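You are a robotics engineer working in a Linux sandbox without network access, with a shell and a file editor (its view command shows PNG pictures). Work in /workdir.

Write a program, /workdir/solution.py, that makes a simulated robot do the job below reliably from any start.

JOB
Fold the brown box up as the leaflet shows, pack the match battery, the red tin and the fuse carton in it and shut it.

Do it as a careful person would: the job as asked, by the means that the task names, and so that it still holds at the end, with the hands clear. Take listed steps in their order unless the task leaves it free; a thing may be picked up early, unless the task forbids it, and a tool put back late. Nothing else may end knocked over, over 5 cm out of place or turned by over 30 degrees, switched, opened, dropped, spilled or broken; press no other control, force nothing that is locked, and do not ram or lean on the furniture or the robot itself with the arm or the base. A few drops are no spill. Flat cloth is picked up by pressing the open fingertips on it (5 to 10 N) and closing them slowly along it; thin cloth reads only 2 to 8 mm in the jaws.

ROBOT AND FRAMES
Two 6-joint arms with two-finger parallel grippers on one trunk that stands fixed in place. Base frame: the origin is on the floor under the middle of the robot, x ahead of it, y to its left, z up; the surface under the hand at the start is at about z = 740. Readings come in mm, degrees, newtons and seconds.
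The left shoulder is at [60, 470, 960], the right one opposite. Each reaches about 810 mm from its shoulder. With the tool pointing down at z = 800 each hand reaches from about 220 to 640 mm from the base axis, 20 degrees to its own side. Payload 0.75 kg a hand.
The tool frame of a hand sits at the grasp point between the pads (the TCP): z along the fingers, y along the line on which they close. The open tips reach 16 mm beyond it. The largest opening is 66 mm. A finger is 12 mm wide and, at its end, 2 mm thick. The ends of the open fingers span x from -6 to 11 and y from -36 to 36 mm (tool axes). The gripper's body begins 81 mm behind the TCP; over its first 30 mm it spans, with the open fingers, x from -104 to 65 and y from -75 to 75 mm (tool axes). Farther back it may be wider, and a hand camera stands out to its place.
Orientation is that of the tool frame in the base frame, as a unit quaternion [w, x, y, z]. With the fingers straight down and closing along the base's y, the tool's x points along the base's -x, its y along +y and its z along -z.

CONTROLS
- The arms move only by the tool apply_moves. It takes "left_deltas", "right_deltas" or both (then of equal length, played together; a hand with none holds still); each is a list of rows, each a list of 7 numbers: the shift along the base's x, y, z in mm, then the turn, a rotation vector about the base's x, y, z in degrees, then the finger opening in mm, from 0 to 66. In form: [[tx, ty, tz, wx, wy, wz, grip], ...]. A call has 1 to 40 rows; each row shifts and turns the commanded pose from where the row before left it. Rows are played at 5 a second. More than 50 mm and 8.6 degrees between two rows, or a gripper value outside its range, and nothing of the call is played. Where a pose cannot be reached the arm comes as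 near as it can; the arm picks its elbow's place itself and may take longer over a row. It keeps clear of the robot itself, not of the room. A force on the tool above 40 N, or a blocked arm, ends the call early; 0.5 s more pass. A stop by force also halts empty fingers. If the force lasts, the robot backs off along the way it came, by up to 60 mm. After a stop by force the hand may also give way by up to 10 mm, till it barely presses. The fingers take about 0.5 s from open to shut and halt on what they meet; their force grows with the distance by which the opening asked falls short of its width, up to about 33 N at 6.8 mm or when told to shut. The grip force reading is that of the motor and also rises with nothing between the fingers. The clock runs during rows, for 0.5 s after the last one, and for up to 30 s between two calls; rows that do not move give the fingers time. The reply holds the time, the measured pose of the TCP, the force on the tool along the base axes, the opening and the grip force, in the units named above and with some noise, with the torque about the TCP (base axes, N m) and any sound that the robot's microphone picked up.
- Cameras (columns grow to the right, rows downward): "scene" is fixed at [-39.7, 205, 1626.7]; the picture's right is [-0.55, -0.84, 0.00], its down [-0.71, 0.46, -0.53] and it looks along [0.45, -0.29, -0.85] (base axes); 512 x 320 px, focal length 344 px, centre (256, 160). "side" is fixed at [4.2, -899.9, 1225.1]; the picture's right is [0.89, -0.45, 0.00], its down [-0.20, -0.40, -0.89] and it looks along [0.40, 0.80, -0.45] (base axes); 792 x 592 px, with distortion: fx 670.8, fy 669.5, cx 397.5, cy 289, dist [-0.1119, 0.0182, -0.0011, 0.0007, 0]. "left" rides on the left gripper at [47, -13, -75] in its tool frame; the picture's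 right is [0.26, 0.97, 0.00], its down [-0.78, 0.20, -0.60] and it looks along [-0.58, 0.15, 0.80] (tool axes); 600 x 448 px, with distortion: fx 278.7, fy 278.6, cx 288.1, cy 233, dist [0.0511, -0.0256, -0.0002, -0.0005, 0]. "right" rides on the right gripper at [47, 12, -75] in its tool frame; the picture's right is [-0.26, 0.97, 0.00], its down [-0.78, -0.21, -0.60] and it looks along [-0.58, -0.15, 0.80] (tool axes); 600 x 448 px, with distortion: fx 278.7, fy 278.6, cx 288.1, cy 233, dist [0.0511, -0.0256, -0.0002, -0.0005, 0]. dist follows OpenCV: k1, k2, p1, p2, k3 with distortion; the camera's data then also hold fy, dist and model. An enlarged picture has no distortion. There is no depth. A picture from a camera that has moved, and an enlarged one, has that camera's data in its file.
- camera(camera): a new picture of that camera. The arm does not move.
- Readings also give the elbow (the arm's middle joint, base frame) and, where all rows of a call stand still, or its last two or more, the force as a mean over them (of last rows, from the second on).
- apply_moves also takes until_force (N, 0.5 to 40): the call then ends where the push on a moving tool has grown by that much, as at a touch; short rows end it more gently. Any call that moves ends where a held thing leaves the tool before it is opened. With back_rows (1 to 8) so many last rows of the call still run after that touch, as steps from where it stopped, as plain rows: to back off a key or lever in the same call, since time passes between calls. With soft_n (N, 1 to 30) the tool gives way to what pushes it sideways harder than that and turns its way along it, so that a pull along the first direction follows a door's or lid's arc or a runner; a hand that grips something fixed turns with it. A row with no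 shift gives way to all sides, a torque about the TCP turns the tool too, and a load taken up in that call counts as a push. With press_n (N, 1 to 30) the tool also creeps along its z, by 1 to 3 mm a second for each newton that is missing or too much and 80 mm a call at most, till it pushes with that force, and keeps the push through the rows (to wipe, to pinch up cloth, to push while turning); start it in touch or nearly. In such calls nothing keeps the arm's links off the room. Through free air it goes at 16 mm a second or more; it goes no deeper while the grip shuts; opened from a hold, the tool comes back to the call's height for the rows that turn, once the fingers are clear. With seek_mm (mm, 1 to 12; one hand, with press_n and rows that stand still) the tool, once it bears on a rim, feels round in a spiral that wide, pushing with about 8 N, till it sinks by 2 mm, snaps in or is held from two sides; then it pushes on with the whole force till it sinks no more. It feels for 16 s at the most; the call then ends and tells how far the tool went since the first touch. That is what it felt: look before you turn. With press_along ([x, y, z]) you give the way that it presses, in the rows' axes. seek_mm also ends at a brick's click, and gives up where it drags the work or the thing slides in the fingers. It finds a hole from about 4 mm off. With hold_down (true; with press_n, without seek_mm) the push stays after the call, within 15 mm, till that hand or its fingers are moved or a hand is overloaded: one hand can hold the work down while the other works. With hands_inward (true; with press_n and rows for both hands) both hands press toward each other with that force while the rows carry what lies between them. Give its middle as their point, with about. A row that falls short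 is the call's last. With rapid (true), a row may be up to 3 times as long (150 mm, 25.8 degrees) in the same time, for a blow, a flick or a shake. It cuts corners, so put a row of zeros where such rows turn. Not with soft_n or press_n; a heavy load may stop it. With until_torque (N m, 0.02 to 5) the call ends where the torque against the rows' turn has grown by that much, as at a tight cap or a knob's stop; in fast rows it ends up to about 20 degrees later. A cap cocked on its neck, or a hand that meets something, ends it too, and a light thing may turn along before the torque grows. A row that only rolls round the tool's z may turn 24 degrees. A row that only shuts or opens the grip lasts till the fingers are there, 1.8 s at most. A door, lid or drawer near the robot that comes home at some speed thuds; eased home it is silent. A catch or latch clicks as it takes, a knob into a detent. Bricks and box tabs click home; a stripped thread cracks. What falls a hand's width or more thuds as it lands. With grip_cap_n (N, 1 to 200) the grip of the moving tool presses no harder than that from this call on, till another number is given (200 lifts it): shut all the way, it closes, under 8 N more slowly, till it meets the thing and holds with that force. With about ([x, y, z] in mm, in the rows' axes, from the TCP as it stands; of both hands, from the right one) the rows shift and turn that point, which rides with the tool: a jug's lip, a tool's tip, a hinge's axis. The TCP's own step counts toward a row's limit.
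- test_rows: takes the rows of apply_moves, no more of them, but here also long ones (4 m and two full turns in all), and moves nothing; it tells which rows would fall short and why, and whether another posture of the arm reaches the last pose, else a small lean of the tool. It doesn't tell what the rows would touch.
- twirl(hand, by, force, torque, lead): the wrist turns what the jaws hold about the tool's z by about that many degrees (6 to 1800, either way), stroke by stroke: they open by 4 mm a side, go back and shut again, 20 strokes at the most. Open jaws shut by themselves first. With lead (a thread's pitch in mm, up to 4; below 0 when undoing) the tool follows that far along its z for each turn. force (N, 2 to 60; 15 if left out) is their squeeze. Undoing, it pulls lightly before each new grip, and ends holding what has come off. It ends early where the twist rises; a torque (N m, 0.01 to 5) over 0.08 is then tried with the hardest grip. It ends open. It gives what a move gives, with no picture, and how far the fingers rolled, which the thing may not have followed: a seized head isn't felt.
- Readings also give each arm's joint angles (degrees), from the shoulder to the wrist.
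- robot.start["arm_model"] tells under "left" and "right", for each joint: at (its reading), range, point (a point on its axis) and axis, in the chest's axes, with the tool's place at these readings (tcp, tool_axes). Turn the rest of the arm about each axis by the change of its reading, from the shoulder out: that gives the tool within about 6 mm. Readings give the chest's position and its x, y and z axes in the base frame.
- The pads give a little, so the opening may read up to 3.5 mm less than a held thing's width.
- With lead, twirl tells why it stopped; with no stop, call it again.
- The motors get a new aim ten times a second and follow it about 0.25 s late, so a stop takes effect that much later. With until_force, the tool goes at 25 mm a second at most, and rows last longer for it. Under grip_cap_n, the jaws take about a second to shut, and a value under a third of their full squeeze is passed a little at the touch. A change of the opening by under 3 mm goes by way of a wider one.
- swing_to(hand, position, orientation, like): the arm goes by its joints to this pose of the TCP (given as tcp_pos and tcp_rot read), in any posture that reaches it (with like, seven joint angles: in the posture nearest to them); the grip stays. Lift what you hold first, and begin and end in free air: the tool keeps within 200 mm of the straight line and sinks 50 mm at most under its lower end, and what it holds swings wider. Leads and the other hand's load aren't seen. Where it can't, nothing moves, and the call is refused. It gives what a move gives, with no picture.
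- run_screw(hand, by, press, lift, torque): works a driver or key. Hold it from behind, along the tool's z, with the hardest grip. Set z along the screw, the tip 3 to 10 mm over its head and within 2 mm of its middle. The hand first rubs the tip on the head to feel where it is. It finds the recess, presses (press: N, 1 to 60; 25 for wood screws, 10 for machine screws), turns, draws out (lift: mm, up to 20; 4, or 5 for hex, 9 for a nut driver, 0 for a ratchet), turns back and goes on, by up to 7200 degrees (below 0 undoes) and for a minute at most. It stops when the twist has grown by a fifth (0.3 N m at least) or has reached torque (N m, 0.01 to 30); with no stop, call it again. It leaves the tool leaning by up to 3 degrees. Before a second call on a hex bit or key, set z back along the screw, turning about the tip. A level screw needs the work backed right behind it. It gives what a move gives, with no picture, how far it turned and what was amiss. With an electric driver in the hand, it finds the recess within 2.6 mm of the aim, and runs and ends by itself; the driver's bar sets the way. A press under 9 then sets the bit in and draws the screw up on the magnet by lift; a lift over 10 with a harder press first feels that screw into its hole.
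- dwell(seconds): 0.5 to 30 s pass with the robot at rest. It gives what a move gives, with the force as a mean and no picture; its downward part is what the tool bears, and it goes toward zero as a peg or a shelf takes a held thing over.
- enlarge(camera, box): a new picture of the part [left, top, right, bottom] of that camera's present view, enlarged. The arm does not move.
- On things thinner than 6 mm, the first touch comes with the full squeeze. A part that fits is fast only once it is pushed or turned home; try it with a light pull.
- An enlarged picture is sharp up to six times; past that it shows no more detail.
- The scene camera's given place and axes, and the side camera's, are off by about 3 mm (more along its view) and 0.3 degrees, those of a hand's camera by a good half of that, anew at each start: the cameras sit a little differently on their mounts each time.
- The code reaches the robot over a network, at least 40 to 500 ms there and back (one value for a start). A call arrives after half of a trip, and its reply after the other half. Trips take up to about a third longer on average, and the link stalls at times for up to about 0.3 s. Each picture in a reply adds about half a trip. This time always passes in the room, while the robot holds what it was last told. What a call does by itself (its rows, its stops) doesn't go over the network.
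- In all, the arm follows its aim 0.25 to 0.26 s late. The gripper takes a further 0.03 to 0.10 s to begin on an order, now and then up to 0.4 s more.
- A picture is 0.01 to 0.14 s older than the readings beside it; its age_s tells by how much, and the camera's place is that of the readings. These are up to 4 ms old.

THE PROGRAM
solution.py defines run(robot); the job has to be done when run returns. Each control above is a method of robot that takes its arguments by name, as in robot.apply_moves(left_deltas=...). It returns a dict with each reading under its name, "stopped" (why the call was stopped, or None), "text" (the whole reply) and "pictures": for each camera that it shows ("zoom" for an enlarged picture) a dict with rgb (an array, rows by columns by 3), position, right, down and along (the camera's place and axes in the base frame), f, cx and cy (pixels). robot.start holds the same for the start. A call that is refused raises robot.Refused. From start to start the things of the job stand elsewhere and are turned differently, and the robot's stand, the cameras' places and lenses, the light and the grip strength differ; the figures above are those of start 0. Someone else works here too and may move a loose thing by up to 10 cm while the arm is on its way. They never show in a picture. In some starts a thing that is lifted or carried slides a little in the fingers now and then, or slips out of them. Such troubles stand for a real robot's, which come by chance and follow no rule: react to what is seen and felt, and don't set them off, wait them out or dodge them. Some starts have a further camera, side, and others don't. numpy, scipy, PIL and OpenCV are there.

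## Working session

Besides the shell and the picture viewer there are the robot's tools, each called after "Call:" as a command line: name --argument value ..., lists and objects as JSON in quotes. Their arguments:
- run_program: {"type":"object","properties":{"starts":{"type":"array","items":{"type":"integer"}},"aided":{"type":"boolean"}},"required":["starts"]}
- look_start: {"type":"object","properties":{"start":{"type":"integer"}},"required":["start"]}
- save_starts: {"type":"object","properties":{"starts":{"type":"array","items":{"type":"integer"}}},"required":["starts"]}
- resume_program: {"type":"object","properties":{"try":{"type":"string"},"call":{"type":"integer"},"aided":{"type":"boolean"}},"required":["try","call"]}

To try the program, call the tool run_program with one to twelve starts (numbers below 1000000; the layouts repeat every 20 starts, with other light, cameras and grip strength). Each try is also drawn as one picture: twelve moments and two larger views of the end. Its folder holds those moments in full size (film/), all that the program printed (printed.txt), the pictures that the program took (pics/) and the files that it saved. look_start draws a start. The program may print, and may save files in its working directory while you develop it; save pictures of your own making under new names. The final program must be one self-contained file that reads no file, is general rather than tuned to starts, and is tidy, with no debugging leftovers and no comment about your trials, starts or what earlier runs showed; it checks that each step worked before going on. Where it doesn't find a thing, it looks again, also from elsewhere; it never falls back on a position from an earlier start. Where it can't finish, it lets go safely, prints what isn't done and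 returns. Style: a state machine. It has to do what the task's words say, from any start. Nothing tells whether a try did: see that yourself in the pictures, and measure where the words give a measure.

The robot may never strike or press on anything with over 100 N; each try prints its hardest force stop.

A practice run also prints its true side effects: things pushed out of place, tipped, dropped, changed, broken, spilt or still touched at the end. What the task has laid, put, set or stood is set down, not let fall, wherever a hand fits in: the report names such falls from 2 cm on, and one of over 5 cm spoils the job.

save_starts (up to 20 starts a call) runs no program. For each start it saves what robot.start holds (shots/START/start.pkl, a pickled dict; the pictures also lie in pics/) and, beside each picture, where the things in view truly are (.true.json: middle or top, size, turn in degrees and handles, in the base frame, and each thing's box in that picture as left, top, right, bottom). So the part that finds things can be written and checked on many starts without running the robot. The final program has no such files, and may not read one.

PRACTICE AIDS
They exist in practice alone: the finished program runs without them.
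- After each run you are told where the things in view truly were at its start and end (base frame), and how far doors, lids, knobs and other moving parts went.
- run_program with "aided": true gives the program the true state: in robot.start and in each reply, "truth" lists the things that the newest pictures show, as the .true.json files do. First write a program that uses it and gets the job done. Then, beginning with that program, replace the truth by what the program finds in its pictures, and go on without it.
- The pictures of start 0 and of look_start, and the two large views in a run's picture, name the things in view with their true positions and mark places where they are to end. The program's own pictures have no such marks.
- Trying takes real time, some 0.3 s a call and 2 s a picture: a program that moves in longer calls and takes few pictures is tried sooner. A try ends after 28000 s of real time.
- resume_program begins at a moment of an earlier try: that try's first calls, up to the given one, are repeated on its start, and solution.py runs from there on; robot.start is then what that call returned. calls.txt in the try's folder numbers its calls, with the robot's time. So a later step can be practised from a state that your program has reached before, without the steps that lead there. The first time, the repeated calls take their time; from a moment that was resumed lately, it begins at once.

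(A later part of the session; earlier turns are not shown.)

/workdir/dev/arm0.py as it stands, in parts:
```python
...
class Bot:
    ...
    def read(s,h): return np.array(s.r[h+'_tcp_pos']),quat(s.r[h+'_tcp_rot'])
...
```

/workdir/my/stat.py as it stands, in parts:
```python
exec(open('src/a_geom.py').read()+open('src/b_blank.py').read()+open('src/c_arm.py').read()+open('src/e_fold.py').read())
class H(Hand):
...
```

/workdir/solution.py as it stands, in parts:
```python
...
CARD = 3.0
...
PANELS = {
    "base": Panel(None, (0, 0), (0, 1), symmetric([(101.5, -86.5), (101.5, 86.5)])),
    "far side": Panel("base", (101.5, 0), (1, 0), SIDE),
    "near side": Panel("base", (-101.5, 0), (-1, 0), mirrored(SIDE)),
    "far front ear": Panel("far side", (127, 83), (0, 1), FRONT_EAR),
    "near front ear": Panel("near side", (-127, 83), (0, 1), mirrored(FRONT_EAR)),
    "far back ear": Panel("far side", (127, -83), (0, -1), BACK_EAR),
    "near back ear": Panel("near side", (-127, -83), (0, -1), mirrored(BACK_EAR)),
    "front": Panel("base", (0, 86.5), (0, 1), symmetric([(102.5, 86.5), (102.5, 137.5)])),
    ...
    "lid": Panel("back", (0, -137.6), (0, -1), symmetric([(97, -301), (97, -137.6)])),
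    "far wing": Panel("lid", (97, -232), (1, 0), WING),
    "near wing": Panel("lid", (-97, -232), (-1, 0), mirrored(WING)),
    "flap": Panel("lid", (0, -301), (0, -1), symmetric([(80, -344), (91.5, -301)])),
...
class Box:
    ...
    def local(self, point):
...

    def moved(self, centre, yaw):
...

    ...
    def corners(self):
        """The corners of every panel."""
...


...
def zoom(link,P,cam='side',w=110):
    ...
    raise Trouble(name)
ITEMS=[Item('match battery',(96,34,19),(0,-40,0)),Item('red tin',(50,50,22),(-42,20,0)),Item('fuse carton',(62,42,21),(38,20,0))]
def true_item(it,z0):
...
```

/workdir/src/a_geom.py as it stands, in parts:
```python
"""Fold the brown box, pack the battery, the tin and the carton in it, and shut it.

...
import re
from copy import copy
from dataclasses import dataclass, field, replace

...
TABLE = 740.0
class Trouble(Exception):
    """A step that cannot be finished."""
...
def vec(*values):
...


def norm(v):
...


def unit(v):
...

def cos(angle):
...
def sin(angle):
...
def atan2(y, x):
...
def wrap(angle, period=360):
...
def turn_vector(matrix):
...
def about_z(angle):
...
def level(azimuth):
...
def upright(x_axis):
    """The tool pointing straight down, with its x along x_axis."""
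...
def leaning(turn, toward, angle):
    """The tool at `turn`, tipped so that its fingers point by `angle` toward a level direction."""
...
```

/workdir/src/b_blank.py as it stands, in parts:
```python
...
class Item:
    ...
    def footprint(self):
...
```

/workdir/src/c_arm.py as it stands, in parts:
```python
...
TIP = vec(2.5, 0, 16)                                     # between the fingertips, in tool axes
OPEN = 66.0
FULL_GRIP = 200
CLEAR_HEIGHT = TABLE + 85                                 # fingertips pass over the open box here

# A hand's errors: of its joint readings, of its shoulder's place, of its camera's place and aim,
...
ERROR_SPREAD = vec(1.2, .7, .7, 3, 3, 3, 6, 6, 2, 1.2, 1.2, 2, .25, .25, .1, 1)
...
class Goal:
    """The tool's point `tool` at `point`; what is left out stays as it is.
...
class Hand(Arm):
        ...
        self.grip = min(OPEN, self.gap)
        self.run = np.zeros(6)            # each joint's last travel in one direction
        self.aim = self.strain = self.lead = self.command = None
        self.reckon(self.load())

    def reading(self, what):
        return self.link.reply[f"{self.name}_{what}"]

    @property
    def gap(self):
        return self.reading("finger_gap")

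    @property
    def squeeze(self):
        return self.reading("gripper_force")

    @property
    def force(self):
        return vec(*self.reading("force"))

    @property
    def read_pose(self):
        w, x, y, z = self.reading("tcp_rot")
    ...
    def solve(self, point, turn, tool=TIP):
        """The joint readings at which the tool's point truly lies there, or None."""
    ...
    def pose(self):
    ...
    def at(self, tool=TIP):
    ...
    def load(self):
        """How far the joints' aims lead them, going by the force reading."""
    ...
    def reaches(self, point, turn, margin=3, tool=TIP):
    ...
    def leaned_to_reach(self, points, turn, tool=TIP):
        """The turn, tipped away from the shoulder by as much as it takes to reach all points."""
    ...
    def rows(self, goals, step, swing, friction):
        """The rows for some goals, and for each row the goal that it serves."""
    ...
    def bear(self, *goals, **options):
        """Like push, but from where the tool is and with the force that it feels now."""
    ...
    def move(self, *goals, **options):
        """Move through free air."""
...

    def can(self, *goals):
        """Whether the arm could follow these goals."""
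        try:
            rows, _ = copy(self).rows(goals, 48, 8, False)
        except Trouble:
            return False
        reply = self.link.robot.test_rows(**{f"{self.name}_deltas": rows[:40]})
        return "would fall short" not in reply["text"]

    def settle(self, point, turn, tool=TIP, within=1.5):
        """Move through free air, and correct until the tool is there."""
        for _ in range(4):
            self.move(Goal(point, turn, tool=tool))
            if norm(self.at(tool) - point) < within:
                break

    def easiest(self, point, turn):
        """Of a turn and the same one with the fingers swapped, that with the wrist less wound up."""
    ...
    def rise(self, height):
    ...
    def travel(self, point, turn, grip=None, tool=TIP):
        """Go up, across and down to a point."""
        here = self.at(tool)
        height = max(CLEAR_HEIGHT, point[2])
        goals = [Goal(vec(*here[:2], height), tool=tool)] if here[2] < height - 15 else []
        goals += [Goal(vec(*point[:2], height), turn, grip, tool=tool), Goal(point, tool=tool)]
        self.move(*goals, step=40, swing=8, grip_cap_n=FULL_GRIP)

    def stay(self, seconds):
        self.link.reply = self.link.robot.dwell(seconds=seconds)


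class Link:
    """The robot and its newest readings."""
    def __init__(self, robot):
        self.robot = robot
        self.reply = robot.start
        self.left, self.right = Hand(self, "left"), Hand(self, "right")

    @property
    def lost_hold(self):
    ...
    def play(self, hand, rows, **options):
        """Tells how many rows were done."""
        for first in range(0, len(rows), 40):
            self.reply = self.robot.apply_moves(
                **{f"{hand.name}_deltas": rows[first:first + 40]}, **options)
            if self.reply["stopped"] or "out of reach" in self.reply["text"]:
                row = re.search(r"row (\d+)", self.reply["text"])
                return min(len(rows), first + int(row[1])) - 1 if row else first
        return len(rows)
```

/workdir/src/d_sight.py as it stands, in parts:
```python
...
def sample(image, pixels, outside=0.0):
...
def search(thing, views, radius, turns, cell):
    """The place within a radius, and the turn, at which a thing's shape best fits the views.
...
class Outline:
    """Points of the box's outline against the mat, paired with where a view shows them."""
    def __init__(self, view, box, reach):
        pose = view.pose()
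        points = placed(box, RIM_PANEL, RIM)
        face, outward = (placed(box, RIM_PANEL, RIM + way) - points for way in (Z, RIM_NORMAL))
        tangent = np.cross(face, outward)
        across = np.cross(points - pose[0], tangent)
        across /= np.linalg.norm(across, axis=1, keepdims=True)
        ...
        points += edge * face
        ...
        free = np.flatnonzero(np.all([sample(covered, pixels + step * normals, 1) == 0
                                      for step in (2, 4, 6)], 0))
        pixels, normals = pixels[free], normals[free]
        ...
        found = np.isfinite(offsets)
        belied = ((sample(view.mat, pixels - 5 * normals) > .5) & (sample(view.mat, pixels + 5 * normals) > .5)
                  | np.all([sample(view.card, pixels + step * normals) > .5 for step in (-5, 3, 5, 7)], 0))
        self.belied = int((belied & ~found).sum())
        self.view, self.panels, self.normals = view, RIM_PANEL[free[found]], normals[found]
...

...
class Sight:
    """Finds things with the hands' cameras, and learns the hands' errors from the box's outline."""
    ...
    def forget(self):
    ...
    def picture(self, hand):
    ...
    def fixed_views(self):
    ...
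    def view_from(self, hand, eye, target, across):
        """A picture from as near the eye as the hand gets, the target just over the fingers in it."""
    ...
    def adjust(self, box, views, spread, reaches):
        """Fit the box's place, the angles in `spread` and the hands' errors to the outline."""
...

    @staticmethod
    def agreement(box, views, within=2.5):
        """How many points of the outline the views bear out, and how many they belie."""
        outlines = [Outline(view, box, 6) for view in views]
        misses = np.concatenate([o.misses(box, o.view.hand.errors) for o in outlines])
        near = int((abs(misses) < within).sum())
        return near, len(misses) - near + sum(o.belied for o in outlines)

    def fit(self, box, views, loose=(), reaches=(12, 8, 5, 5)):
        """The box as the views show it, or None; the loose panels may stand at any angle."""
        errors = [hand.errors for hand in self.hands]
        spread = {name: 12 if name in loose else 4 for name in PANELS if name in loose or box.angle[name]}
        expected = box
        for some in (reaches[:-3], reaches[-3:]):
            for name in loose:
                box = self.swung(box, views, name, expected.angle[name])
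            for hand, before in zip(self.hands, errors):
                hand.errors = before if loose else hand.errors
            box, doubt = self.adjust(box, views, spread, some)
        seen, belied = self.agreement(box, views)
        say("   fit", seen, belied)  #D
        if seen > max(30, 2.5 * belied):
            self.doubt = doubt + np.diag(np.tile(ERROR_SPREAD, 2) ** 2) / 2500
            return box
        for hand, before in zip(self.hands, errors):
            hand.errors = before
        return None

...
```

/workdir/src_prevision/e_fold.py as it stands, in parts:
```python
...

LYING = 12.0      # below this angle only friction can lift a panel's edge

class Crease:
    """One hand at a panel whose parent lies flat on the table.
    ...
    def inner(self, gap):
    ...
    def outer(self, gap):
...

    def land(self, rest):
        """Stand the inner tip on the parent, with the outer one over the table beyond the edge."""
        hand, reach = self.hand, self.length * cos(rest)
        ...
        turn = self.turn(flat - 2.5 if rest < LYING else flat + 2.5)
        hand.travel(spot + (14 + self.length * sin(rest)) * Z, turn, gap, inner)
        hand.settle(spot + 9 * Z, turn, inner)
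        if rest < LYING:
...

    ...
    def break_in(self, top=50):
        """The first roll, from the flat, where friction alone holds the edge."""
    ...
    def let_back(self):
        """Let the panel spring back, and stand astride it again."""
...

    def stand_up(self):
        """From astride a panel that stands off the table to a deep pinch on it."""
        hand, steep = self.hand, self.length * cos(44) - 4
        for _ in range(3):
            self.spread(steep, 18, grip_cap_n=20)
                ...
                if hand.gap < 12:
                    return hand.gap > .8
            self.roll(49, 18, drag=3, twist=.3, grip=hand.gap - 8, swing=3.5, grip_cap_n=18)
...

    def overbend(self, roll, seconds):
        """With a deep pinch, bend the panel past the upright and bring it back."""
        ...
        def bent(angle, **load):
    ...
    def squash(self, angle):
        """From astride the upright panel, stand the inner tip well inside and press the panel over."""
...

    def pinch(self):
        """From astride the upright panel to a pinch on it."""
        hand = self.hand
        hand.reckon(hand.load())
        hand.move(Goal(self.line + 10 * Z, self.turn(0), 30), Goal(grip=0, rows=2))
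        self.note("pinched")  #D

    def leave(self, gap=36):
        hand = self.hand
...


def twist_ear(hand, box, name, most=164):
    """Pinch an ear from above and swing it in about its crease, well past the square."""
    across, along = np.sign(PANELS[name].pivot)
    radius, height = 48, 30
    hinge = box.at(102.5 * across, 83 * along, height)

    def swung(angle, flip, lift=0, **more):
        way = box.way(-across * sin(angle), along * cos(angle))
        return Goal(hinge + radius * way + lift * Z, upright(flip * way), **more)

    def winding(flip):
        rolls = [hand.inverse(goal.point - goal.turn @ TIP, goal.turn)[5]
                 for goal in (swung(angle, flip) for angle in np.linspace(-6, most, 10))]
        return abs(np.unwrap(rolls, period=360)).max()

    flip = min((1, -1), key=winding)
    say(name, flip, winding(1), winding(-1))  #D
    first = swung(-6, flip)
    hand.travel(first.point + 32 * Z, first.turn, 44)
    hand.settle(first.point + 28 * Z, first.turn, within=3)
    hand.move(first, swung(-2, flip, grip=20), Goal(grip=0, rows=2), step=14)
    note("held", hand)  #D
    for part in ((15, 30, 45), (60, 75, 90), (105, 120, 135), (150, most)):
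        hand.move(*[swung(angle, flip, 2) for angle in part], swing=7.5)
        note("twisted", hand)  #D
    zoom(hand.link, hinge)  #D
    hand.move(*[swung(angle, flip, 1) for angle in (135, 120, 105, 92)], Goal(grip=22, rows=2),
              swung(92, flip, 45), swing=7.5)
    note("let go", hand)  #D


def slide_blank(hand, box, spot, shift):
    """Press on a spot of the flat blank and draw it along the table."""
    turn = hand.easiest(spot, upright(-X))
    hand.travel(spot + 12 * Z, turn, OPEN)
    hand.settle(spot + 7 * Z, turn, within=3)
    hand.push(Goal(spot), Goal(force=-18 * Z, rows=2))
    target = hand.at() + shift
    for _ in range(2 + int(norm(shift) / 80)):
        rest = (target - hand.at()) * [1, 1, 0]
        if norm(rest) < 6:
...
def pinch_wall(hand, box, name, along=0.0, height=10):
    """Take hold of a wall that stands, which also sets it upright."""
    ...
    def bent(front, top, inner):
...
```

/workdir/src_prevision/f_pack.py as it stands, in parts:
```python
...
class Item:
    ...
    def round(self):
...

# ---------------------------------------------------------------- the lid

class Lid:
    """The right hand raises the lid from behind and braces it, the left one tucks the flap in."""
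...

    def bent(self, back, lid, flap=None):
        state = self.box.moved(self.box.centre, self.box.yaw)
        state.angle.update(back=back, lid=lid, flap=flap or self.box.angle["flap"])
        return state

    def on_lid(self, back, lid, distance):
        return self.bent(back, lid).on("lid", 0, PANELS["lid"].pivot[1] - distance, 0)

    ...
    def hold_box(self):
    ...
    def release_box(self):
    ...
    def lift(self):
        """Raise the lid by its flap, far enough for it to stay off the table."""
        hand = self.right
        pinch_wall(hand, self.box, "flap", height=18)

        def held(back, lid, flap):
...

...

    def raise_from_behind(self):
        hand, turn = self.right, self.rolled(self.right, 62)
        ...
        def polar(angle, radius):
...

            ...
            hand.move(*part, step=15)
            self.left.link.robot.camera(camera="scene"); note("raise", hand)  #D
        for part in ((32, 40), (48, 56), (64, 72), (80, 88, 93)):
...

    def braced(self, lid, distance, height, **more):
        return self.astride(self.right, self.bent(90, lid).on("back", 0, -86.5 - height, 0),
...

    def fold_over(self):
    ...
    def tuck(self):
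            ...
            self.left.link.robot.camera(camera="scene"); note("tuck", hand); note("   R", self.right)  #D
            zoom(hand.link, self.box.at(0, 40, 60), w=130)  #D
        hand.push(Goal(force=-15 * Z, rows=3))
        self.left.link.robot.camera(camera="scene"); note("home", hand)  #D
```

```bash
cd /workdir; for r in 051 052 053 054 055; do echo "#### $r"; awk '/^def run\(/{f=1} f' runs/${r}_start15/solution.py | tail -n +4; head -c 200 runs/${r}_start15/printed.txt; wc -l < runs/${r}_start15/calls.txt; done; for r in 050 051 052; do echo "## $r"; cut -c1-170 runs/${r}_start15/dbg.txt | grep -v "^(" | tail -19; done; tail -22 runs/058_start15/calls.txt | cut -c1-100 | head -12
```

```text
#### 051
    look(); roll_front(L,true_box())
    L.bear(Goal(L.at()+2*Z,grip=36,rows=2)); L.rise(850); R.rise(850); look(); note('end')
    zoom(link,true_box().at(0,70,40))
226
#### 052
    look(); roll_front(L,true_box())
    R.bear(Goal(R.at()+4*Z,rows=2)); R.rise(830); look(); b=true_box()
    spot=b.at(-84,82,58); turn=leaning(upright(b.way(0,1)),b.way(0,1),20)
    R.travel(spot+20*Z,turn,10); R.settle(spot+8*Z,turn); note('above',R)
    zoom(link,b.at(0,70,40))
    R.push(Goal(spot))
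    for f in(10,20,28,35):
        R.bear(Goal(R.at(),force=-f*Z,rows=3)); note('press',R); note('left',L)
    zoom(link,b.at(0,70,40))
    R.bear(Goal(R.at()+10*Z,rows=2)); R.rise(850)
    L.bear(Goal(L.at()+2*Z,grip=36,rows=2)); L.rise(850); look(); note('end')
    zoom(link,true_box().at(0,70,40))
233
#### 053
    look(); b=true_box()
    t=L.pose[1]
    L.bear(Goal(b.at(47,80,28),grip=16,rows=3)); note('loose',L)
    L.move(Goal(b.at(47,80,18),rows=2)); note('down',L)
    L.move(Goal(b.at(47,80,7),rows=2)); note('down',L)
    L.push(Goal(b.at(47,83,7),grip=0,rows=4)); note('deep',L)
    L.push(Goal(b.at(47,83,7),grip=0,rows=4)); note('deep',L)
    spot=b.at(-84,81,57)
    R.push(Goal(spot))
    for f in(20,35):
        R.bear(Goal(R.at(),force=-f*Z,rows=3)); note('press',R); note('left',L)
    L.push(Goal(grip=0,rows=6),grip_cap_n=12); note('light',L)
    L.push(Goal(grip=0,rows=6),grip_cap_n=6); note('light',L)
    R.bear(Goal(R.at(),force=-37*Z,rows=3)); note('press',R); note('left',L)
    L.push(Goal(grip=0,rows=6),grip_cap_n=200); note('hard',L)
    R.bear(Goal(R.at()+10*Z,rows=2)); R.rise(850)
    L.bear(Goal(L.at()+2*Z,grip=36,rows=2)); L.rise(850); look(); note('end')
    zoom(link,true_box().at(0,70,40))
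239
#### 054
    look(); b=true_box(); t=L.pose[1]; p=L.at(); out=b.way(0,1)
    say('lean',atan2(t[:,2]@out,-t[2,2]))
    L.bear(Goal(p,t,force=-10*Z,rows=3),grip_cap_n=200); note('hard',L)
    for a in(3,6,9,12,16):
        L.push(Goal(p,leaning(t,out,a),force=-14*Z,rows=2)); q=L.pose[1]; note('roll %d %.1f'%(a,atan2(q[:,2]@out,-q[2,2])),L)
    L.push(Goal(p,t,force=-5*Z,rows=3),grip_cap_n=6); note('back',L)
    for f in(45,55):
        R.bear(Goal(R.at(),force=-30*Z,rows=2)); R.push(Goal(force=-f*Z)); note('press',R)
    R.bear(Goal(R.at()+10*Z,rows=2)); R.rise(850)
    L.bear(Goal(L.at()+2*Z,grip=20,rows=2),grip_cap_n=200); note('end')
Traceback (most recent call last):
#### 055
    look(); b=true_box(); out=b.way(0,1); t=L.easiest(L.at(),upright(b.way(1,0))); p=b.at(46,84,7)
    def show(k): q=L.pose[1]; note(k+' %.1f'%(atan2(q[:,2]@out,-q[2,2])),L)
    for k in range(2):
        L.bear(Goal(p,rows=3),grip_cap_n=8); show('light')
        L.push(Goal(p,leaning(t,out,-6),rows=4)); show('back')
        L.push(Goal(rows=3),grip_cap_n=200); show('hard')
        for a in(-3,0,3,6,9):
            L.push(Goal(p,leaning(t,out,a),force=-10*Z,rows=2)); show('roll')
        if k==0: R.bear(Goal(R.at()+10*Z,rows=2)); R.rise(850); show('free')
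    L.bear(Goal(L.at()+2*Z,t,grip=20,rows=3),grip_cap_n=200); note('end')
257
## 050
39 348.1 behind [  0.3 197.1  26.6] F [-2.7  4.2  3. ] g 0.1 25.5 inner:41 nbe:83 top:1 fbe:82 nfe:83 ffe:84 fs:82 ns:86 | 349 -53 6
40 354.4 roll [ 1.  72.  68.1] F [-4.1  6.7  3.7] g 48.5 0.1 inner:88 nbe:83 top:10 front:68 fbe:82 nfe:86 ffe:85 fs:82 ns:84 | 349 -53 6
41 355.6 roll [ 1.2 71.8 61.7] F [ 3.1 -2.8 16.9] g 49.2 2.6 inner:98 nbe:83 top:10 front:67 fbe:82 nfe:86 ffe:86 fs:82 ns:84 | 349 -53 6
42 356.9 roll [ 1.2 73.  54.4] F [-1.3  6.8 17.9] g 48.6 1.7 inner:109 nbe:83 top:11 front:66 fbe:82 nfe:89 ffe:89 fs:90 ns:90 | 349 -53 6
43 358.1 roll [ 1.2 68.6 52.7] F [-0.6  0.5 20.5] g 49.3 2.5 inner:109 nbe:83 top:11 front:71 fbe:82 nfe:95 ffe:95 fs:91 ns:91 | 349 -53 6
45 359.5 roll [ 1.4 68.  52.4] F [-2.8  8.4 23.7] g 49.3 2.3 inner:111 nbe:83 top:10 front:72 fbe:82 nfe:96 ffe:96 fs:91 ns:91 | 349 -53 6
46 360.9 roll [ 1.4 67.5 52.1] F [-4.   6.1 23.5] g 49.2 2.5 inner:112 nbe:83 top:9 front:72 fbe:82 nfe:96 ffe:96 fs:91 ns:91 | 349 -53 6
47 362.2 roll [ 1.1 67.  51.6] F [-1.2  4.8 22.4] g 49.6 3.8 inner:112 nbe:83 top:8 front:73 fbe:82 nfe:96 ffe:96 fs:92 ns:92 | 349 -53 6
49 363.6 roll [ 1.1 66.8 51.3] F [-0.   0.8 23.4] g 49.3 3.5 inner:112 nbe:83 top:8 front:73 fbe:82 nfe:96 ffe:96 fs:92 ns:92 | 349 -53 6
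50 364.8 roll [ 1.4 66.5 51.1] F [-0.8 -0.8 20.7] g 49.3 4.0 inner:112 nbe:83 top:8 front:74 fbe:82 nfe:96 ffe:95 fs:92 ns:92 | 349 -53 6
51 366.1 roll [ 1.5 66.2 51. ] F [ 1.2 -1.3 20.6] g 49.0 2.8 inner:113 nbe:83 top:8 front:74 fbe:82 nfe:95 ffe:94 fs:92 ns:92 | 349 -53 6
53 367.5 roll [ 1.2 66.3 50.7] F [-4.5  8.8 18.3] g 39.4 0.4 inner:113 nbe:83 top:8 front:74 fbe:82 nfe:94 ffe:94 fs:92 ns:92 | 349 -53 6
55 368.9 roll [ 0.8 65.6 49.7] F [-2.9  6.8 16.1] g 33.9 13.2 inner:119 nbe:83 top:3 front:76 fbe:82 nfe:95 ffe:95 fs:92 ns:92 | 349 -53 6
57 370.4 roll [ 0.7 64.2 48. ] F [-3.5  7.3 14.1] g 32.4 27.8 inner:125 nbe:83 top:-3 front:80 fbe:82 nfe:96 ffe:96 fs:92 ns:92 | 349 -53 6
59 371.8 roll [ 0.7 63.5 47.1] F [-0.2  2.5 11.2] g 32.0 27.1 inner:126 nbe:83 top:-3 front:82 fbe:82 nfe:96 ffe:96 fs:92 ns:92 | 349 -53 6
61 373.2 roll [ 0.5 62.9 45.9] F [-0.9  1.5 11. ] g 32.0 27.6 inner:126 nbe:83 top:-2 front:83 fbe:82 nfe:96 ffe:96 fs:92 ns:92 | 349 -53 6
63 374.6 roll [ 0.4 63.8 45.9] F [ 1.8 -1.7 16.4] g 29.8 33.4 inner:127 nbe:83 top:-2 front:84 fbe:82 nfe:96 ffe:96 fs:92 ns:92 | 349 -53 6
65 376.6 roll [ 0.3 70.3 46.2] F [1.3 0.2 9.7] g 17.7 33.2 inner:135 nbe:83 front:91 fbe:82 nfe:96 ffe:96 fs:92 ns:92 | 349 -53 6
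69 None end inner:77 nbe:83 top:1 front:48 fbe:82 nfe:84 ffe:84 fs:84 ns:86 | 347 -55 6
## 051
3 348.2 behind [  1.9 197.6  28.6] F [-0.5  1.5  3. ] g 0.0 26.0 inner:41 nbe:83 top:1 fbe:82 ns:86 fs:82 ffe:84 nfe:83 | 349 -53 6
4 355.6 roll [ 0.7 72.4 67.1] F [-3.8  7.3  2.8] g 47.2 0.1 inner:93 nbe:83 top:10 fbe:82 front:64 ns:84 fs:82 ffe:84 nfe:85 | 349 -53 6
5 356.8 roll [ 0.3 58.5 65.2] F [ 2.4 -1.4  1.7] g 47.6 0.4 inner:92 nbe:83 top:9 fbe:82 front:74 ns:84 fs:82 ffe:86 nfe:87 | 349 -53 6
7 358.3 roll [ 0.3 47.  59.8] F [-3.6  7.7  4.1] g 48.2 1.7 inner:90 nbe:83 top:9 fbe:82 front:85 ns:84 fs:82 ffe:89 nfe:89 | 349 -53 6
9 359.7 roll [-0.  48.3 46. ] F [-3.3  7.2  5.2] g 42.9 0.0 inner:104 nbe:83 top:10 fbe:82 front:90 ns:84 fs:82 ffe:91 nfe:91 | 349 -53 6
11 361.2 roll [ 0.1 50.3 41.4] F [-4.3  8.2 10.9] g 38.2 1.5 inner:109 nbe:83 top:13 fbe:82 front:91 ns:84 fs:82 ffe:91 nfe:91 | 349 -53 6
13 362.6 roll [ 0.2 54.4 37.9] F [-5.2 10.7 18.1] g 33.8 12.1 inner:115 nbe:83 top:13 fbe:82 front:90 ns:84 fs:83 ffe:90 nfe:90 | 349 -53 6
15 364.6 roll [ 0.5 60.3 35.2] F [-1.5  6.3 20.9] g 28.7 15.4 inner:119 nbe:83 top:18 fbe:82 front:90 ns:85 fs:84 ffe:91 nfe:91 | 349 -54 6
17 366.5 roll [ 0.8 65.7 32.3] F [-5.3 12.3 20.2] g 23.3 16.0 inner:122 nbe:83 top:26 fbe:82 front:90 ns:86 fs:86 ffe:90 nfe:90 | 349 -54 6
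19 368.5 roll [ 1.1 70.6 29.6] F [-2.4  6.9 17.3] g 17.8 12.2 inner:124 nbe:83 top:34 fbe:82 front:90 ns:87 fs:87 ffe:90 nfe:90 | 349 -54 6
21 370.4 roll [ 1.1 76.4 27.6] F [-7.1 14.5 15.9] g 12.2 14.0 inner:123 nbe:83 top:48 fbe:82 front:90 ns:87 fs:87 ffe:90 nfe:90 | 349 -54 6
23 372.0 roll [ 1.4 80.6 25.9] F [-3.2  9.  14.4] g 8.0 32.5 inner:122 nbe:83 top:57 fbe:82 front:91 ns:88 fs:88 ffe:90 nfe:90 | 349 -54 6
27 None end inner:73 nbe:83 top:26 fbe:82 front:52 ns:86 fs:84 ffe:84 nfe:84 | 348 -56 6
## 052
6 358.1 roll [46.6 46.7 60.5] F [-3.5  7.3  4.2] g 47.8 0.0 inner:88 nbe:83 top:9 fbe:82 front:87 ns:84 fs:82 ffe:89 nfe:89 | 349 -53 6
7 359.3 roll [46.2 48.3 45.5] F [-3.7  7.4  5.4] g 43.6 0.0 inner:104 nbe:83 top:10 fbe:82 front:90 ns:84 fs:82 ffe:91 nfe:91 | 349 -53 6
8 360.5 roll [46.4 50.3 41.3] F [-3.7  6.5  9.6] g 38.6 0.4 inner:109 nbe:83 top:13 fbe:82 front:91 ns:84 fs:82 ffe:91 nfe:91 | 349 -53 6
9 361.8 roll [46.4 54.5 38.5] F [-4.7  8.8 17.4] g 34.1 14.6 inner:115 nbe:83 top:13 fbe:82 front:90 ns:84 fs:83 ffe:90 nfe:90 | 349 -53 6
10 363.5 roll [46.9 60.1 36.6] F [-1.7  4.5 21.3] g 28.8 16.3 inner:119 nbe:83 top:16 fbe:82 front:90 ns:84 fs:84 ffe:90 nfe:91 | 349 -54 6
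11 365.2 roll [47.1 65.2 34.2] F [-7.4 13.4 21.7] g 24.1 15.5 inner:120 nbe:83 top:24 fbe:82 front:90 ns:86 fs:86 ffe:90 nfe:90 | 349 -54 6
12 367.0 roll [47.4 71.1 31.8] F [-7.9 15.8 20.7] g 17.6 11.9 inner:125 nbe:83 top:33 fbe:82 front:90 ns:87 fs:87 ffe:90 nfe:90 | 349 -54 6
13 368.7 roll [47.7 76.2 29.9] F [-6.8 12.2 15.3] g 12.6 17.4 inner:123 nbe:83 top:46 fbe:82 front:90 ns:87 fs:87 ffe:90 nfe:90 | 349 -54 6
14 370.1 roll [45.7 81.  28. ] F [-7.4 14.3 16.1] g 8.2 27.0 inner:122 nbe:83 top:56 fbe:82 front:91 ns:88 fs:88 ffe:90 nfe:90 | 350 -54 5
22 377.9 above [-85.3  84.   65.4] F [ 3.6  6.7 -2.3] g 9.7 0.0 inner:120 nbe:83 top:59 fbe:82 front:90 ns:88 fs:88 ffe:90 nfe:90 | 350 -56 5
25 380.1 press [-83.8  82.5  58.4] F [-2.3 -2.3  3.5] g 9.7 0.1 inner:120 nbe:83 top:59 fbe:82 front:90 ns:88 fs:88 ffe:90 nfe:90 | 350 -56 5
25 380.1 left [46.6 85.4 28.2] F [-3.5  7.  13.8] g 8.0 27.1 inner:120 nbe:83 top:59 fbe:82 front:90 ns:88 fs:88 ffe:90 nfe:90 | 350 -56 5
26 381.3 press [-83.8  82.5  58.2] F [ 3.5  4.7 21.1] g 9.5 0.0 inner:120 nbe:83 top:60 fbe:82 front:90 ns:88 fs:88 ffe:90 nfe:90 | 350 -56 5
26 381.3 left [46.7 85.3 28.1] F [-3.2  9.  13.9] g 8.0 26.3 inner:120 nbe:83 top:60 fbe:82 front:90 ns:88 fs:88 ffe:90 nfe:90 | 350 -56 5
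27 382.6 press [-83.8  82.5  58.1] F [ 0.4  1.7 25.1] g 9.5 0.1 inner:119 nbe:83 top:60 fbe:82 front:90 ns:88 fs:88 ffe:90 nfe:90 | 350 -56 5
27 382.6 left [46.7 85.2 28. ] F [-2.7  6.7 13.5] g 8.0 26.7 inner:119 nbe:83 top:60 fbe:82 front:90 ns:88 fs:88 ffe:90 nfe:90 | 350 -56 5
28 383.8 press [-83.8  82.4  58. ] F [-0.9  0.3 34.1] g 9.5 0.1 inner:119 nbe:83 top:61 fbe:82 front:90 ns:88 fs:88 ffe:90 nfe:90 | 350 -56 5
28 383.8 left [46.8 85.2 27.9] F [-3.1  6.8 13.7] g 8.1 27.1 inner:119 nbe:83 top:61 fbe:82 front:90 ns:88 fs:88 ffe:90 nfe:90 | 350 -56 5
34 None end inner:73 nbe:83 top:34 fbe:82 front:52 ns:86 fs:85 ffe:85 nfe:84 | 353 -55 5
214 372.5 s apply_moves
215 372.6 s camera
216 374.3 s apply_moves
217 375.4 s apply_moves
218 376.2 s apply_moves
219 377.0 s apply_moves
220 377.9 s apply_moves
221 378.0 s camera
222 379.7 s apply_moves
223 380.5 s apply_moves
224 381.5 s apply_moves
225 382.8 s apply_moves
```

```bash
cd /workdir; python3 - <<'E'
s=open('src/d_sight.py').read()
a=s.index('    @staticmethod\n    def agreement'); b=s.index('    @staticmethod\n    def swung')
s=s[:a]+'''    @staticmethod
    def agreement(box, views, reach=6, within=2.5):
        """How many points of the outline the views bear out, and how many they belie."""
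        outlines = [Outline(view, box, reach) for view in views]
        misses = np.concatenate([o.misses(box, o.view.hand.errors) for o in outlines])
        near = int((abs(misses) < within).sum())
        say("   agree", near, len(misses) - near, sum(o.belied for o in outlines), "mm %.1f" % np.median(np.r_[abs(misses), 0]))  #D
        return near, len(misses) - near + sum(o.belied for o in outlines)

    def fit(self, box, views, loose=(), reaches=(12, 8, 5, 5)):
        """The box as the views show it, or None; the loose panels may stand at any angle."""
        before, expected = [hand.errors for hand in self.hands], box.angle
        spread = {name: 12 if name in loose else 4 for name in PANELS if name in loose or box.angle[name]}
        for _ in range(2 if loose else 1):
            for name in loose:
                box = self.swung(box, views, name, expected[name])
            self.hands[0].errors, self.hands[1].errors = before
            box, doubt = self.adjust(box, views, spread, reaches)
        seen, belied = self.agreement(box, views)
        if seen > max(30, 2.5 * belied):
            self.doubt = doubt + np.diag(np.tile(ERROR_SPREAD / 50, 2) ** 2)
            return box
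        self.hands[0].errors, self.hands[1].errors = before
        return None

'''+s[b:]+'''
    def confirm(self, hand, thing):
        """Make sure, just before touching a thing, that it still lies where it was seen."""
        view = self.picture(hand)
        if isinstance(thing, Box):
            seen, belied = self.agreement(thing, [view], 16, 7)
            stayed = belied <= max(12, seen)
        else:
            score, found = search(thing, [view], 24, (0,), 2)
            say("   glance %.2f" % score, found.centre - thing.centre)  #D
            stayed = score > .25 and norm(found.centre - thing.centre) < 10
        if not stayed:
            raise Trouble("a thing is no longer where it was seen")
'''
s=s.replace('''        belied = ((sample(view.mat, pixels - 5 * normals) > .5) & (sample(view.mat, pixels + 5 * normals) > .5)
                  | np.all([sample(view.card, pixels + step * normals) > .5 for step in (-5, 3, 5, 7)], 0))
''','''        line = pixels + np.linspace(-reach, reach, 7)[:, None, None] * normals
        belied = np.all(sample(view.mat, line) > .5, 0) | np.all(sample(view.card, line) > .5, 0)
''')
s=s.replace("                                      for step in (2, 4, 6)], 0))","                                      for step in (2, 4, 6, min(reach, 16))], 0))")
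open('src/d_sight.py','w').write(s)

s=open('src/c_arm.py').read()
s=s.replace("CLEAR_HEIGHT = TABLE + 85                                 # fingertips pass over the open box here\n","")
s=s.replace("height = max(CLEAR_HEIGHT, point[2])","height = max(self.link.clear_height, point[2])")
s=s.replace('''        self.reply = robot.start
''','''        self.reply = robot.start
        self.clear_height = TABLE + 85        # fingertips pass over the box at this height
        self.clicks = 0
''')
s=s.replace('''                **{f"{hand.name}_deltas": rows[first:first + 40]}, **options)
''','''                **{f"{hand.name}_deltas": rows[first:first + 40]}, **options)
            self.clicks += "".join(re.findall(r"heard:.*", self.reply["text"])).count("click")
''')
a=s.index('    def can(self'); b=s.index('    def settle(')
s=s[:a]+s[b:]
s=s.replace('''    def stay(self''','''    def let_go(self, grip=None, rise=3):
        """Stop pressing, and open the fingers."""
        self.bear(Goal(self.at() + rise * Z, rows=2), Goal(grip=grip, rows=2), grip_cap_n=FULL_GRIP)

    def stay(self''')
open('src/c_arm.py','w').write(s)
s=open('src/a_geom.py').read().replace("from copy import copy\n","from collections import Counter\n").replace("replace\n","replace\nfrom enum import Enum\n",1); open('src/a_geom.py','w').write(s)

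s=open('src/e_fold.py').read()
s=s.replace("LYING = 12.0      # below this angle only friction can lift a panel's edge","LYING = 30.0      # below this angle only friction can lift a panel's edge")
s=s.replace('''    def land(self, rest):
''','''    def land(self, rest, confirm):
''').replace('''        hand.travel(spot + (14 + self.length * sin(rest)) * Z, turn, gap, inner)
''','''        hand.travel(spot + 60 * Z, turn, gap, inner)
        confirm()
''')
a=s.index('    def pinch(self)'); b=s.index('    def leave(')
s=s[:a]+'''    def pinch(self, rest, height):
        """Take hold of a panel that stands, which also sets it upright."""
        hand, lean = self.hand, self.length * cos(rest) / 2 * self.out
        hand.travel(self.line + lean + 62 * Z, self.turn(0), 50)
        hand.settle(self.line + lean + 58 * Z, self.turn(0), within=4)
        hand.move(Goal(self.line + lean + height * Z), Goal(self.line + height * Z, grip=20),
                  Goal(grip=0, rows=2), step=20)
        self.note("pinched")  #D
        return hand.pinches

'''+s[b:]
s=s.replace('''        hand = self.hand
        hand.bear(Goal(hand.at() + 2 * Z, rows=2), Goal(grip=max(gap, hand.gap), rows=2),
                  grip_cap_n=FULL_GRIP)
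        hand.rise(self.line[2] + 75)
''','''        self.hand.let_go(max(gap, self.hand.gap), 2)
        self.hand.rise(self.line[2] + 75)
''').replace("return hand.gap > .8","return hand.pinches")
s=s[:s.index('def twist_ear(')]+'''def twist_ear(hand, box, name, most=164):
    """Pinch an ear from above and swing it in, well past the square. Tells the angle that it keeps."""
    across, along = np.sign(PANELS[name].pivot)
    radius, height, rest = 48, 30, box.angle[name]
    hinge = box.at(102.5 * across, 83 * along, height)

    def swung(angle, flip, lift=0, **more):
        way = box.way(-across * sin(angle), along * cos(angle))
        return Goal(hinge + radius * way + lift * Z, upright(flip * way), **more)

    def winding(flip):
        goals = [swung(angle, flip) for angle in np.linspace(-6, most, 10)]
        return abs(np.unwrap([hand.solve(goal.point, goal.turn)[5] for goal in goals], period=360)).max()

    flip = min((1, -1), key=winding)
    first = swung(rest - 6, flip)
    hand.travel(first.point + 32 * Z, first.turn, 44)
    hand.settle(first.point + 28 * Z, first.turn, within=3)
    hand.move(first, swung(rest - 2, flip, grip=20), Goal(grip=0, rows=2), step=14)
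    note("held", hand)  #D
    angle = rest
    for stop in (80, 125, most):
        if hand.pinches and stop > angle:
            rest = max(rest, .7 * (angle - 24))
            hand.move(*[swung(a, flip, 2) for a in np.linspace(angle, stop, 6)[1:]], swing=7.5)
            angle = stop
            note("twisted", hand)  #D
    if hand.pinches:
        rest = 88
        hand.move(*[swung(a, flip, 1) for a in (135, 120, 105, 92)], swing=7.5)
    hand.move(Goal(grip=22, rows=2))
    hand.rise(hinge[2] + 45)
    note("let go", hand)  #D
    return rest


def press_on(hand, spot, turn, gap, force, confirm=lambda: None):
    """Stand both fingertips on a spot and press."""
    hand.travel(spot + 60 * Z, turn, gap)
    confirm()
    hand.settle(spot + 9 * Z, turn, within=3)
    hand.push(Goal(spot + Z), Goal(force=-force * Z, rows=2))
    note("pressed", hand)  #D


def pin(hand, spot, toward, lean, gap):
    press_on(hand, spot, leaning(upright(toward), toward, lean), gap, 20)


def drag(hand, thing, centre, yaw, turn, force):
    """Draw the thing that the fingertips press on along the table, and turn it."""
    first, spin = hand.at(), yaw - thing.yaw
    last = vec(*centre[:2], thing.centre[2]) + about_z(spin) @ (first - thing.centre)
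    stages = int(np.ceil(max(norm(last - first) / 90, abs(spin) / 15, 1)))
    for part in [*(np.arange(stages) + 1) / stages, 1]:
        here = hand.at()
        way = (first + (last - first) * part - here) * [1, 1, 0]
        if part == 1 and norm(way) < 5 and norm(turn_vector(hand.pose[1] @ turn.T @ about_z(-spin))) < 3:
            break
        push = force * (.4 * unit(way) - Z)
        hand.bear(Goal(here, force=push, rows=2),
                  Goal(here + way, about_z(spin * part) @ turn, force=push), step=12, swing=2.5)
        note("dragged", hand)  #D
    hand.bear(Goal(hand.at(), force=-.6 * force * Z, rows=2))
    hand.let_go()
    hand.rise(first[2] + 65)


class Roll:
    """The left hand rolls the front wall over the ears, and the right one presses its tabs home."""

    ALONG = 45
    # The angles of the front, top and inner wall, the outer finger's height, and the downward push.
    WAY_OVER = [((78, 8, 82), 42, 3), ((90, 8, 82), 42, 3), ((91, 8, 100), 38, 6), ((91, 8, 115), 32, 8),
                ((91, 10, 128), 25, 8), ((91, 15, 135), 20, 8), ((91, 30, 130), 17, 6),
                ((91, 50, 120), 14, 3), ((91, 70, 110), 12, 0)]

    def __init__(self, link, box):
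        self.link, self.left, self.right, self.box = link, link.left, link.right, box
        self.out = box.way(0, 1)
        self.straight = self.left.easiest(box.at(0, 86, 20), upright(box.way(1, 0)))

    def on(self, angles, name, v):
        return self.box.bent(**dict(zip(("front", "top", "inner"), angles))).on(name, self.ALONG, v, 0)

    def pushing(self, angles, lean, gap, press=0, rows=1):
        side = np.sign(self.straight[:, 1] @ self.out)
        return Goal(self.on(angles, "inner", 186), leaning(self.straight, -self.out, lean), gap,
                    -press * Z, tool=TIP - side * gap / 2 * Y, rows=rows)

    def astride(self, angles, height, press):
        span = self.on(angles, "front", 86.5 + height) - self.on(angles, "inner", 186)
        return self.pushing(angles, atan2(-span[2], span @ self.out), norm(span), press, 3)

    def push_up(self):
        """Get under the inner wall from behind, and push the front wall up by it."""
        hand, angles = self.left, [self.box.angle[name] for name in ("front", "top", "inner")]
        if angles[0] > 25:
            first = self.astride(angles, 42, 0)
            hand.travel(first.point + 30 * Z + 6 * self.out, first.turn, first.grip + 14, first.tool)
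            hand.move(first, self.astride((66, 18, 80), 42, 2), step=8)
            return
        first = self.pushing((0, 0, angles[2]), 42, 0)
        behind = first.point + 22 * self.out
        hand.travel(behind, first.turn, 0, first.tool)
        hand.settle(behind, first.turn, first.tool, within=3)
        note("behind", hand, first.tool)  #D
        hand.move(self.pushing((0, 0, 52), 42, 0), self.pushing((15, 5, 62), 42, 0),
                  *[self.pushing((15 + 5 * k, 9, 70 + 1.4 * k), 42 - 2.2 * k, 4.8 * k)
                    for k in range(1, 11)], step=5, swing=3)
        note("up", hand)  #D

    def roll_over(self):
        """Tells whether the fingers close on the doubled wall."""
        for goals in (self.WAY_OVER[:3], self.WAY_OVER[3:6], self.WAY_OVER[6:]):
            self.left.push(*[self.astride(*goal) for goal in goals], persist=True)
            note("roll", self.left)  #D
        self.left.push(Goal(grip=0, rows=3))
        note("rolled", self.left)  #D
        return 4 < self.left.gap < 14

    def lock(self):
        """Tells whether the tabs clicked home."""
        left, right, clicks = self.left, self.right, self.link.clicks
        spot, turn = self.box.at(-84, 82, 57), leaning(upright(self.out), self.out, 20)
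        right.travel(spot + 20 * Z, turn, 10)
        right.settle(spot + 8 * Z, turn)
        left.push(Goal(grip=0, rows=5), grip_cap_n=9)
        right.push(Goal(spot))
        for force in (36, 42, 50, 58):
            right.bear(Goal(vec(*spot[:2], right.at()[2]), turn, force=-25 * Z, rows=2))
            right.push(Goal(force=-force * Z), Goal(force=-force * Z, rows=2))
            note(f"press {force}", right)  #D
            if self.link.clicks == clicks and force < 50:
                left.bear(Goal(left.at() - 3 * Z, force=-16 * Z, rows=3))
                note("draw", left)  #D
            if self.link.clicks > clicks:
                break
        right.let_go(rise=10)
        right.rise(TABLE + 110)
        return self.link.clicks > clicks
'''
open('src/e_fold.py','w').write(s)
s=open('src/c_arm.py').read()
s=s.replace('''    @property
    def force(self)''','''    @property
    def pinches(self):
        """Whether there is card between the shut fingers."""
        return .8 < self.gap < 12

    @property
    def force(self)''')
open('src/c_arm.py','w').write(s)

s=open('src/f_pack.py').read()
s='''
# ---------------------------------------------------------------- packing

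GRASP_HEIGHT = 4.0    # of the fingertips over an item's underside


def clearance(point, items):
    """How far a point lies from the nearest of some items, seen from above."""
    return min([-cv2.pointPolygonTest(np.float32(item.footprint[:, :2]), tuple(point[:2].tolist()), True)
                for item in items if item.centre is not None] + [np.inf])


def grasp(hand, item, others, pitches):
    """The most upright way, and of those the roomiest, to hold an item across its width."""
    away = atan2(*(item.centre - hand.shoulder)[1::-1])
    yaws = away + vec(0, 30, -30, 60, -60, 90) if item.round else [away + wrap(item.yaw - away, 180)]
    point = item.centre + GRASP_HEIGHT * Z

    def room(turn):
        return min(20, *[clearance(point + side * turn[:, 1], others) for side in (-36, 36)])

    for pitch in pitches:
        turns = [hand.easiest(point, leaning(upright(level(yaw)), level(yaw), pitch)) for yaw in yaws]
        turns = [turn for turn in turns if all(hand.reaches(point + up * Z, turn) for up in (0, 70))]
        if turns:
            return max(turns, key=room)
    return None


def holds(hand):
    return 12 < hand.gap < 64 and hand.squeeze > 4


def pick_up(hand, item, turn, confirm):
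    """Tells whether the item is in the hand."""
    point = item.centre + GRASP_HEIGHT * Z
    hand.travel(point + 60 * Z, turn, OPEN)
    confirm()
    hand.settle(point + 28 * Z, turn, within=2.5)
    hand.move(Goal(grip=item.size[1] + 20), Goal(point), step=12)
    note("around", hand)  #D
    hand.move(Goal(grip=0, rows=4), grip_cap_n=22)
    note("gripped", hand)  #D
    return holds(hand)


def carry(hand, item, turn, spot, yaw, lift):
    """Lift the held item, take it over a spot, turned as told or end for end, and set it down.

    Tells whether it stayed in the hand.
    """
    point = spot + GRASP_HEIGHT * Z
    spins = range(-90, 91, 15) if item.round else [yaw - item.yaw + half for half in (0, 180)]
    choices = [(abs(wrap(spin)), about_z(spin) @ turn) for spin in spins]
    choices = [choice for choice in choices if all(hand.reaches(point + up * Z, choice[1], 1) for up in (0, lift))]
    if not choices:
        raise Trouble(f"the {item.name} cannot be set down there")
    turn = min(choices, key=lambda choice: choice[0])[1]
    hand.move(Goal(hand.at() + 30 * Z), step=20)
    if holds(hand):
        hand.move(Goal(vec(*hand.at()[:2], point[2] + lift)), Goal(point + lift * Z, turn), step=25)
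    if holds(hand):
        hand.settle(point + 26 * Z, turn, within=3)
        hand.move(Goal(point + 4 * Z), Goal(point - Z), step=8)
    note("set", hand)  #D
    stayed = holds(hand)
    hand.bear(Goal(hand.at(), grip=min(OPEN, item.size[1] + 14), rows=3), grip_cap_n=FULL_GRIP)
    hand.rise(spot[2] + 80)
    return stayed


'''+s[s.index('# ---------------------------------------------------------------- the lid'):]
a=s.index('    def bent(self, back'); b=s.index('    def on_lid(')
s=s[:a]+'''    def bent(self, back, lid, flap=None):
        return self.box.bent(back=back, lid=lid, flap=flap or self.box.angle["flap"])

'''+s[b:]
s=s.replace("return hand.gap > .8","return hand.pinches")
s=s.replace('''        pinch_wall(hand, self.box, "flap", height=18)
''','''        if not Crease(hand, self.box, "flap").pinch(self.box.angle["flap"], 18):
            raise Trouble("the flap was missed")
''')
a=s.index('    def raise_from_behind('); b=s.index('    def braced(')
s=s[:a]+'''    def polar(self, angle, radius):
        """The fingertips at an angle about the back wall's crease."""
        return Goal(self.box.at(0, -86.5 - radius * cos(angle), radius * sin(angle)))

    def raise_from_behind(self):
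        """Get under the lid and push it up."""
        hand, turn = self.right, self.rolled(self.right, 62)
        start = self.box.at(0, -330, 34)
        hand.move(Goal(self.box.at(0, -345, 150), grip=0), Goal(start + 30 * Z, turn), step=40, swing=8)
        hand.settle(start, turn, within=3)
        note("behind", hand)  #D
        hand.move(*[self.polar(*spot) for spot in ((10, 192), (25, 188), (40, 184), (55, 180), (70, 172))],
                  step=15)
        note("raised", hand)  #D

    def push_back_wall(self):
        """Go down behind the raised lid and push the back wall upright."""
        hand = self.right
        hand.move(*[Goal(self.box.at(0, v, w)) for v, w in ((-160, 110), (-154, 60), (-146, 30))], step=15)
        note("low", hand)  #D
        hand.move(*[self.polar(angle, 60) for angle in (*range(32, 89, 8), 93)], step=5)
        note("back up", hand)  #D

'''+s[b:]
s=s.replace('self.left.link.robot.camera(camera="scene"); ','')
s=s.replace('''            zoom(hand.link, self.box.at(0, 40, 60), w=130)  #D\n''','')
s+='''
    def withdraw(self):
        self.left.let_go(rise=5)
        self.left.rise(TABLE + 170)
        self.right.bear(Goal(self.right.at() + self.box.way(0, -8, 5), rows=2))
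        self.right.move(Goal(self.right.at() + self.box.way(0, -90, 30)), Goal(self.box.at(0, -260, 170)))
        note("withdrawn", self.right)  #D
'''
open('src/f_pack.py','w').write(s)
E
cat > src/g_job.py <<'E'

# ---------------------------------------------------------------- the job

class State(Enum):
    FIND = "find the blank"
    MAKE_ROOM = "make room for folding"
    FAR_SIDE = "raise the far side wall"
    NEAR_SIDE = "raise the near side wall"
    EARS = "turn the four ears in"
    CREASE_INNER = "crease the inner wall"
    FRONT = "roll the front wall over and lock it"
    FAR_WING = "raise the far wing"
    NEAR_WING = "raise the near wing"
    FLAP = "raise the flap"
    PACK = "pack the battery, the tin and the carton"
    SHUT = "shut the lid"
    DONE = "done"


MOST_TRIES = {State.MAKE_ROOM: 12, State.PACK: 16}
USUAL_TRIES = 6

# Where the box must stand (x, y, yaw) for the hands to reach what they work on.
FAR_STATION, NEAR_STATION = (335, -200, 0), (380, -230, 0)
FRONT_STATION, LID_STATION = (368, 0, -5), (370, 40, 8)
WORK_ZONE = (560, 215)       # the box and the hands need the table short of this x and y
PARKING = [vec(x, 268, TABLE) for x in range(270, 531, 10)]
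RESTING = {"left": vec(290, 340, TABLE + 190), "right": vec(290, -480, TABLE + 190)}
EARS = ("near back ear", "far back ear", "far front ear", "near front ear")
FRONT = ("front", "top", "inner")

# To learn a hand's errors: where on the blank it looks, from which side, how far off and how high,
# and how the picture is turned.
LEARNING_VIEWS = [(-70, 0, 40, 380, 0), (60, 70, 140, 300, 55), (-200, 70, 120, 240, 80),
                  (-70, 0, 240, 280, -80), (-200, -70, 140, 300, -50), (100, -70, 120, 230, -20),
                  (-70, 180, 60, 330, 30)]


class Job:
    """Each state is the method of its name, and returns the state that comes next."""

    def __init__(self, robot):
        self.link = Link(robot)
        self.left, self.right = self.link.left, self.link.right
        self.sight = Sight(self.link)
        self.box = Box(vec(370, -130, TABLE), 0)
        self.seen_by = []         # the hands that have seen the box since it was last touched
        self.loose = []           # the panels that were worked on since then
        self.locked = False
        self.items = [Item("match battery", (96, 34, 19), "plain", (0, -38)),
                      Item("red tin", (50, 50, 22), "red", (-42, 22)),
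                      Item("fuse carton", (62, 42, 21), "yellow", (38, 22))]

    def run(self, state=State.FIND):
        tries, reason = Counter(), ""
        while state is not State.DONE and tries[state] < MOST_TRIES.get(state, USUAL_TRIES):
            tries[state] += 1
            if checkpoint(self, state): return  #D
            try:
                state = getattr(self, state.name.lower())()
            except (Trouble, self.link.robot.Refused) as trouble:
                say("TROUBLE", trouble)  #D
                reason = f" ({trouble})"
                self.seen_by = []
                self.let_go()
        self.let_go()
        self.rest(self.left)
        self.rest(self.right)
        if state is State.DONE:
            print("The box is folded, packed and shut.")
        else:
            left = list(State)[list(State).index(state):-1]
            print(f"Not done{reason}: " + "; ".join(step.value for step in left))

    # ------------------------------------------------------------ what the states share

    def let_go(self):
        for hand in (self.left, self.right):
            if hand.at()[2] < self.link.clear_height - 30 or hand.squeeze > 4:
                hand.let_go(min(OPEN, hand.gap + 22))
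                hand.rise(self.link.clear_height)

    def rest(self, hand):
        spot = RESTING[hand.name]
        if norm(hand.at() - spot) > 60:
            hand.travel(spot, hand.easiest(spot, upright(-X)), OPEN)

    def other(self, hand):
        return self.left if hand is self.right else self.right

    def touched(self, *panels, **angles):
        """The box has been handled: it may have shifted, and these panels have moved."""
        self.box = self.box.bent(**angles)
        self.seen_by, self.loose = [], list(dict.fromkeys([*self.loose, *panels, *angles]))

    def survey(self, hand, name, attempt):
        """Two pictures of the box, from either side of a panel's crease."""
        box, panel = self.box, PANELS[name]
        middle, pivot = box.at(0, -70), box.at(*panel.pivot)
        out = about_z(40 * attempt) @ box.way(*panel.outward)
        eyes = [(middle - 80 * out + 370 * Z, middle), (pivot + 50 * out + 340 * Z, (middle + pivot) / 2)]
        self.rest(self.other(hand))
        return [self.sight.view_from(hand, eye, target, box.way(0, 1)) for eye, target in eyes]

    def look(self, hands, name):
        """Find out how the box stands now, unless these hands have seen that."""
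        if all(hand in self.seen_by for hand in hands):
            return
        for attempt in range(3):
            views = [view for hand in hands for view in self.survey(hand, name, attempt)]
            if attempt:
                _, self.box = search(self.box, views + self.sight.fixed_views(), 300, range(-90, 91, 6), 8)
            _, box = search(self.box, views, 130, range(-24, 25, 3), 4)
            box = self.sight.fit(box, views, self.loose)
            keep(self, views, box)  #D
            if box:
                self.box, self.seen_by, self.loose = box, list(hands), []
                self.link.clear_height = np.concatenate(box.corners())[:, 2].max(initial=TABLE + 55) + 30
                return
        raise Trouble("the box is not to be seen")

    def confirmer(self, hand, thing):
        return lambda: self.sight.confirm(hand, thing)

    def slide(self, x, y, yaw):
        hand, box, there = self.right, self.box, self.box.moved((x, y), yaw)
        for v in (-30, 30, -110, -200):
            turn = hand.easiest(box.at(0, v), upright(box.way(1, 0)))
            if (hand.reaches(box.at(0, v), turn, 6)
                    and hand.reaches(there.at(0, v), about_z(yaw - box.yaw) @ turn, 6)):
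                self.rest(self.left)
                press_on(hand, box.at(0, v, CARD), turn, OPEN, 18, self.confirmer(hand, box))
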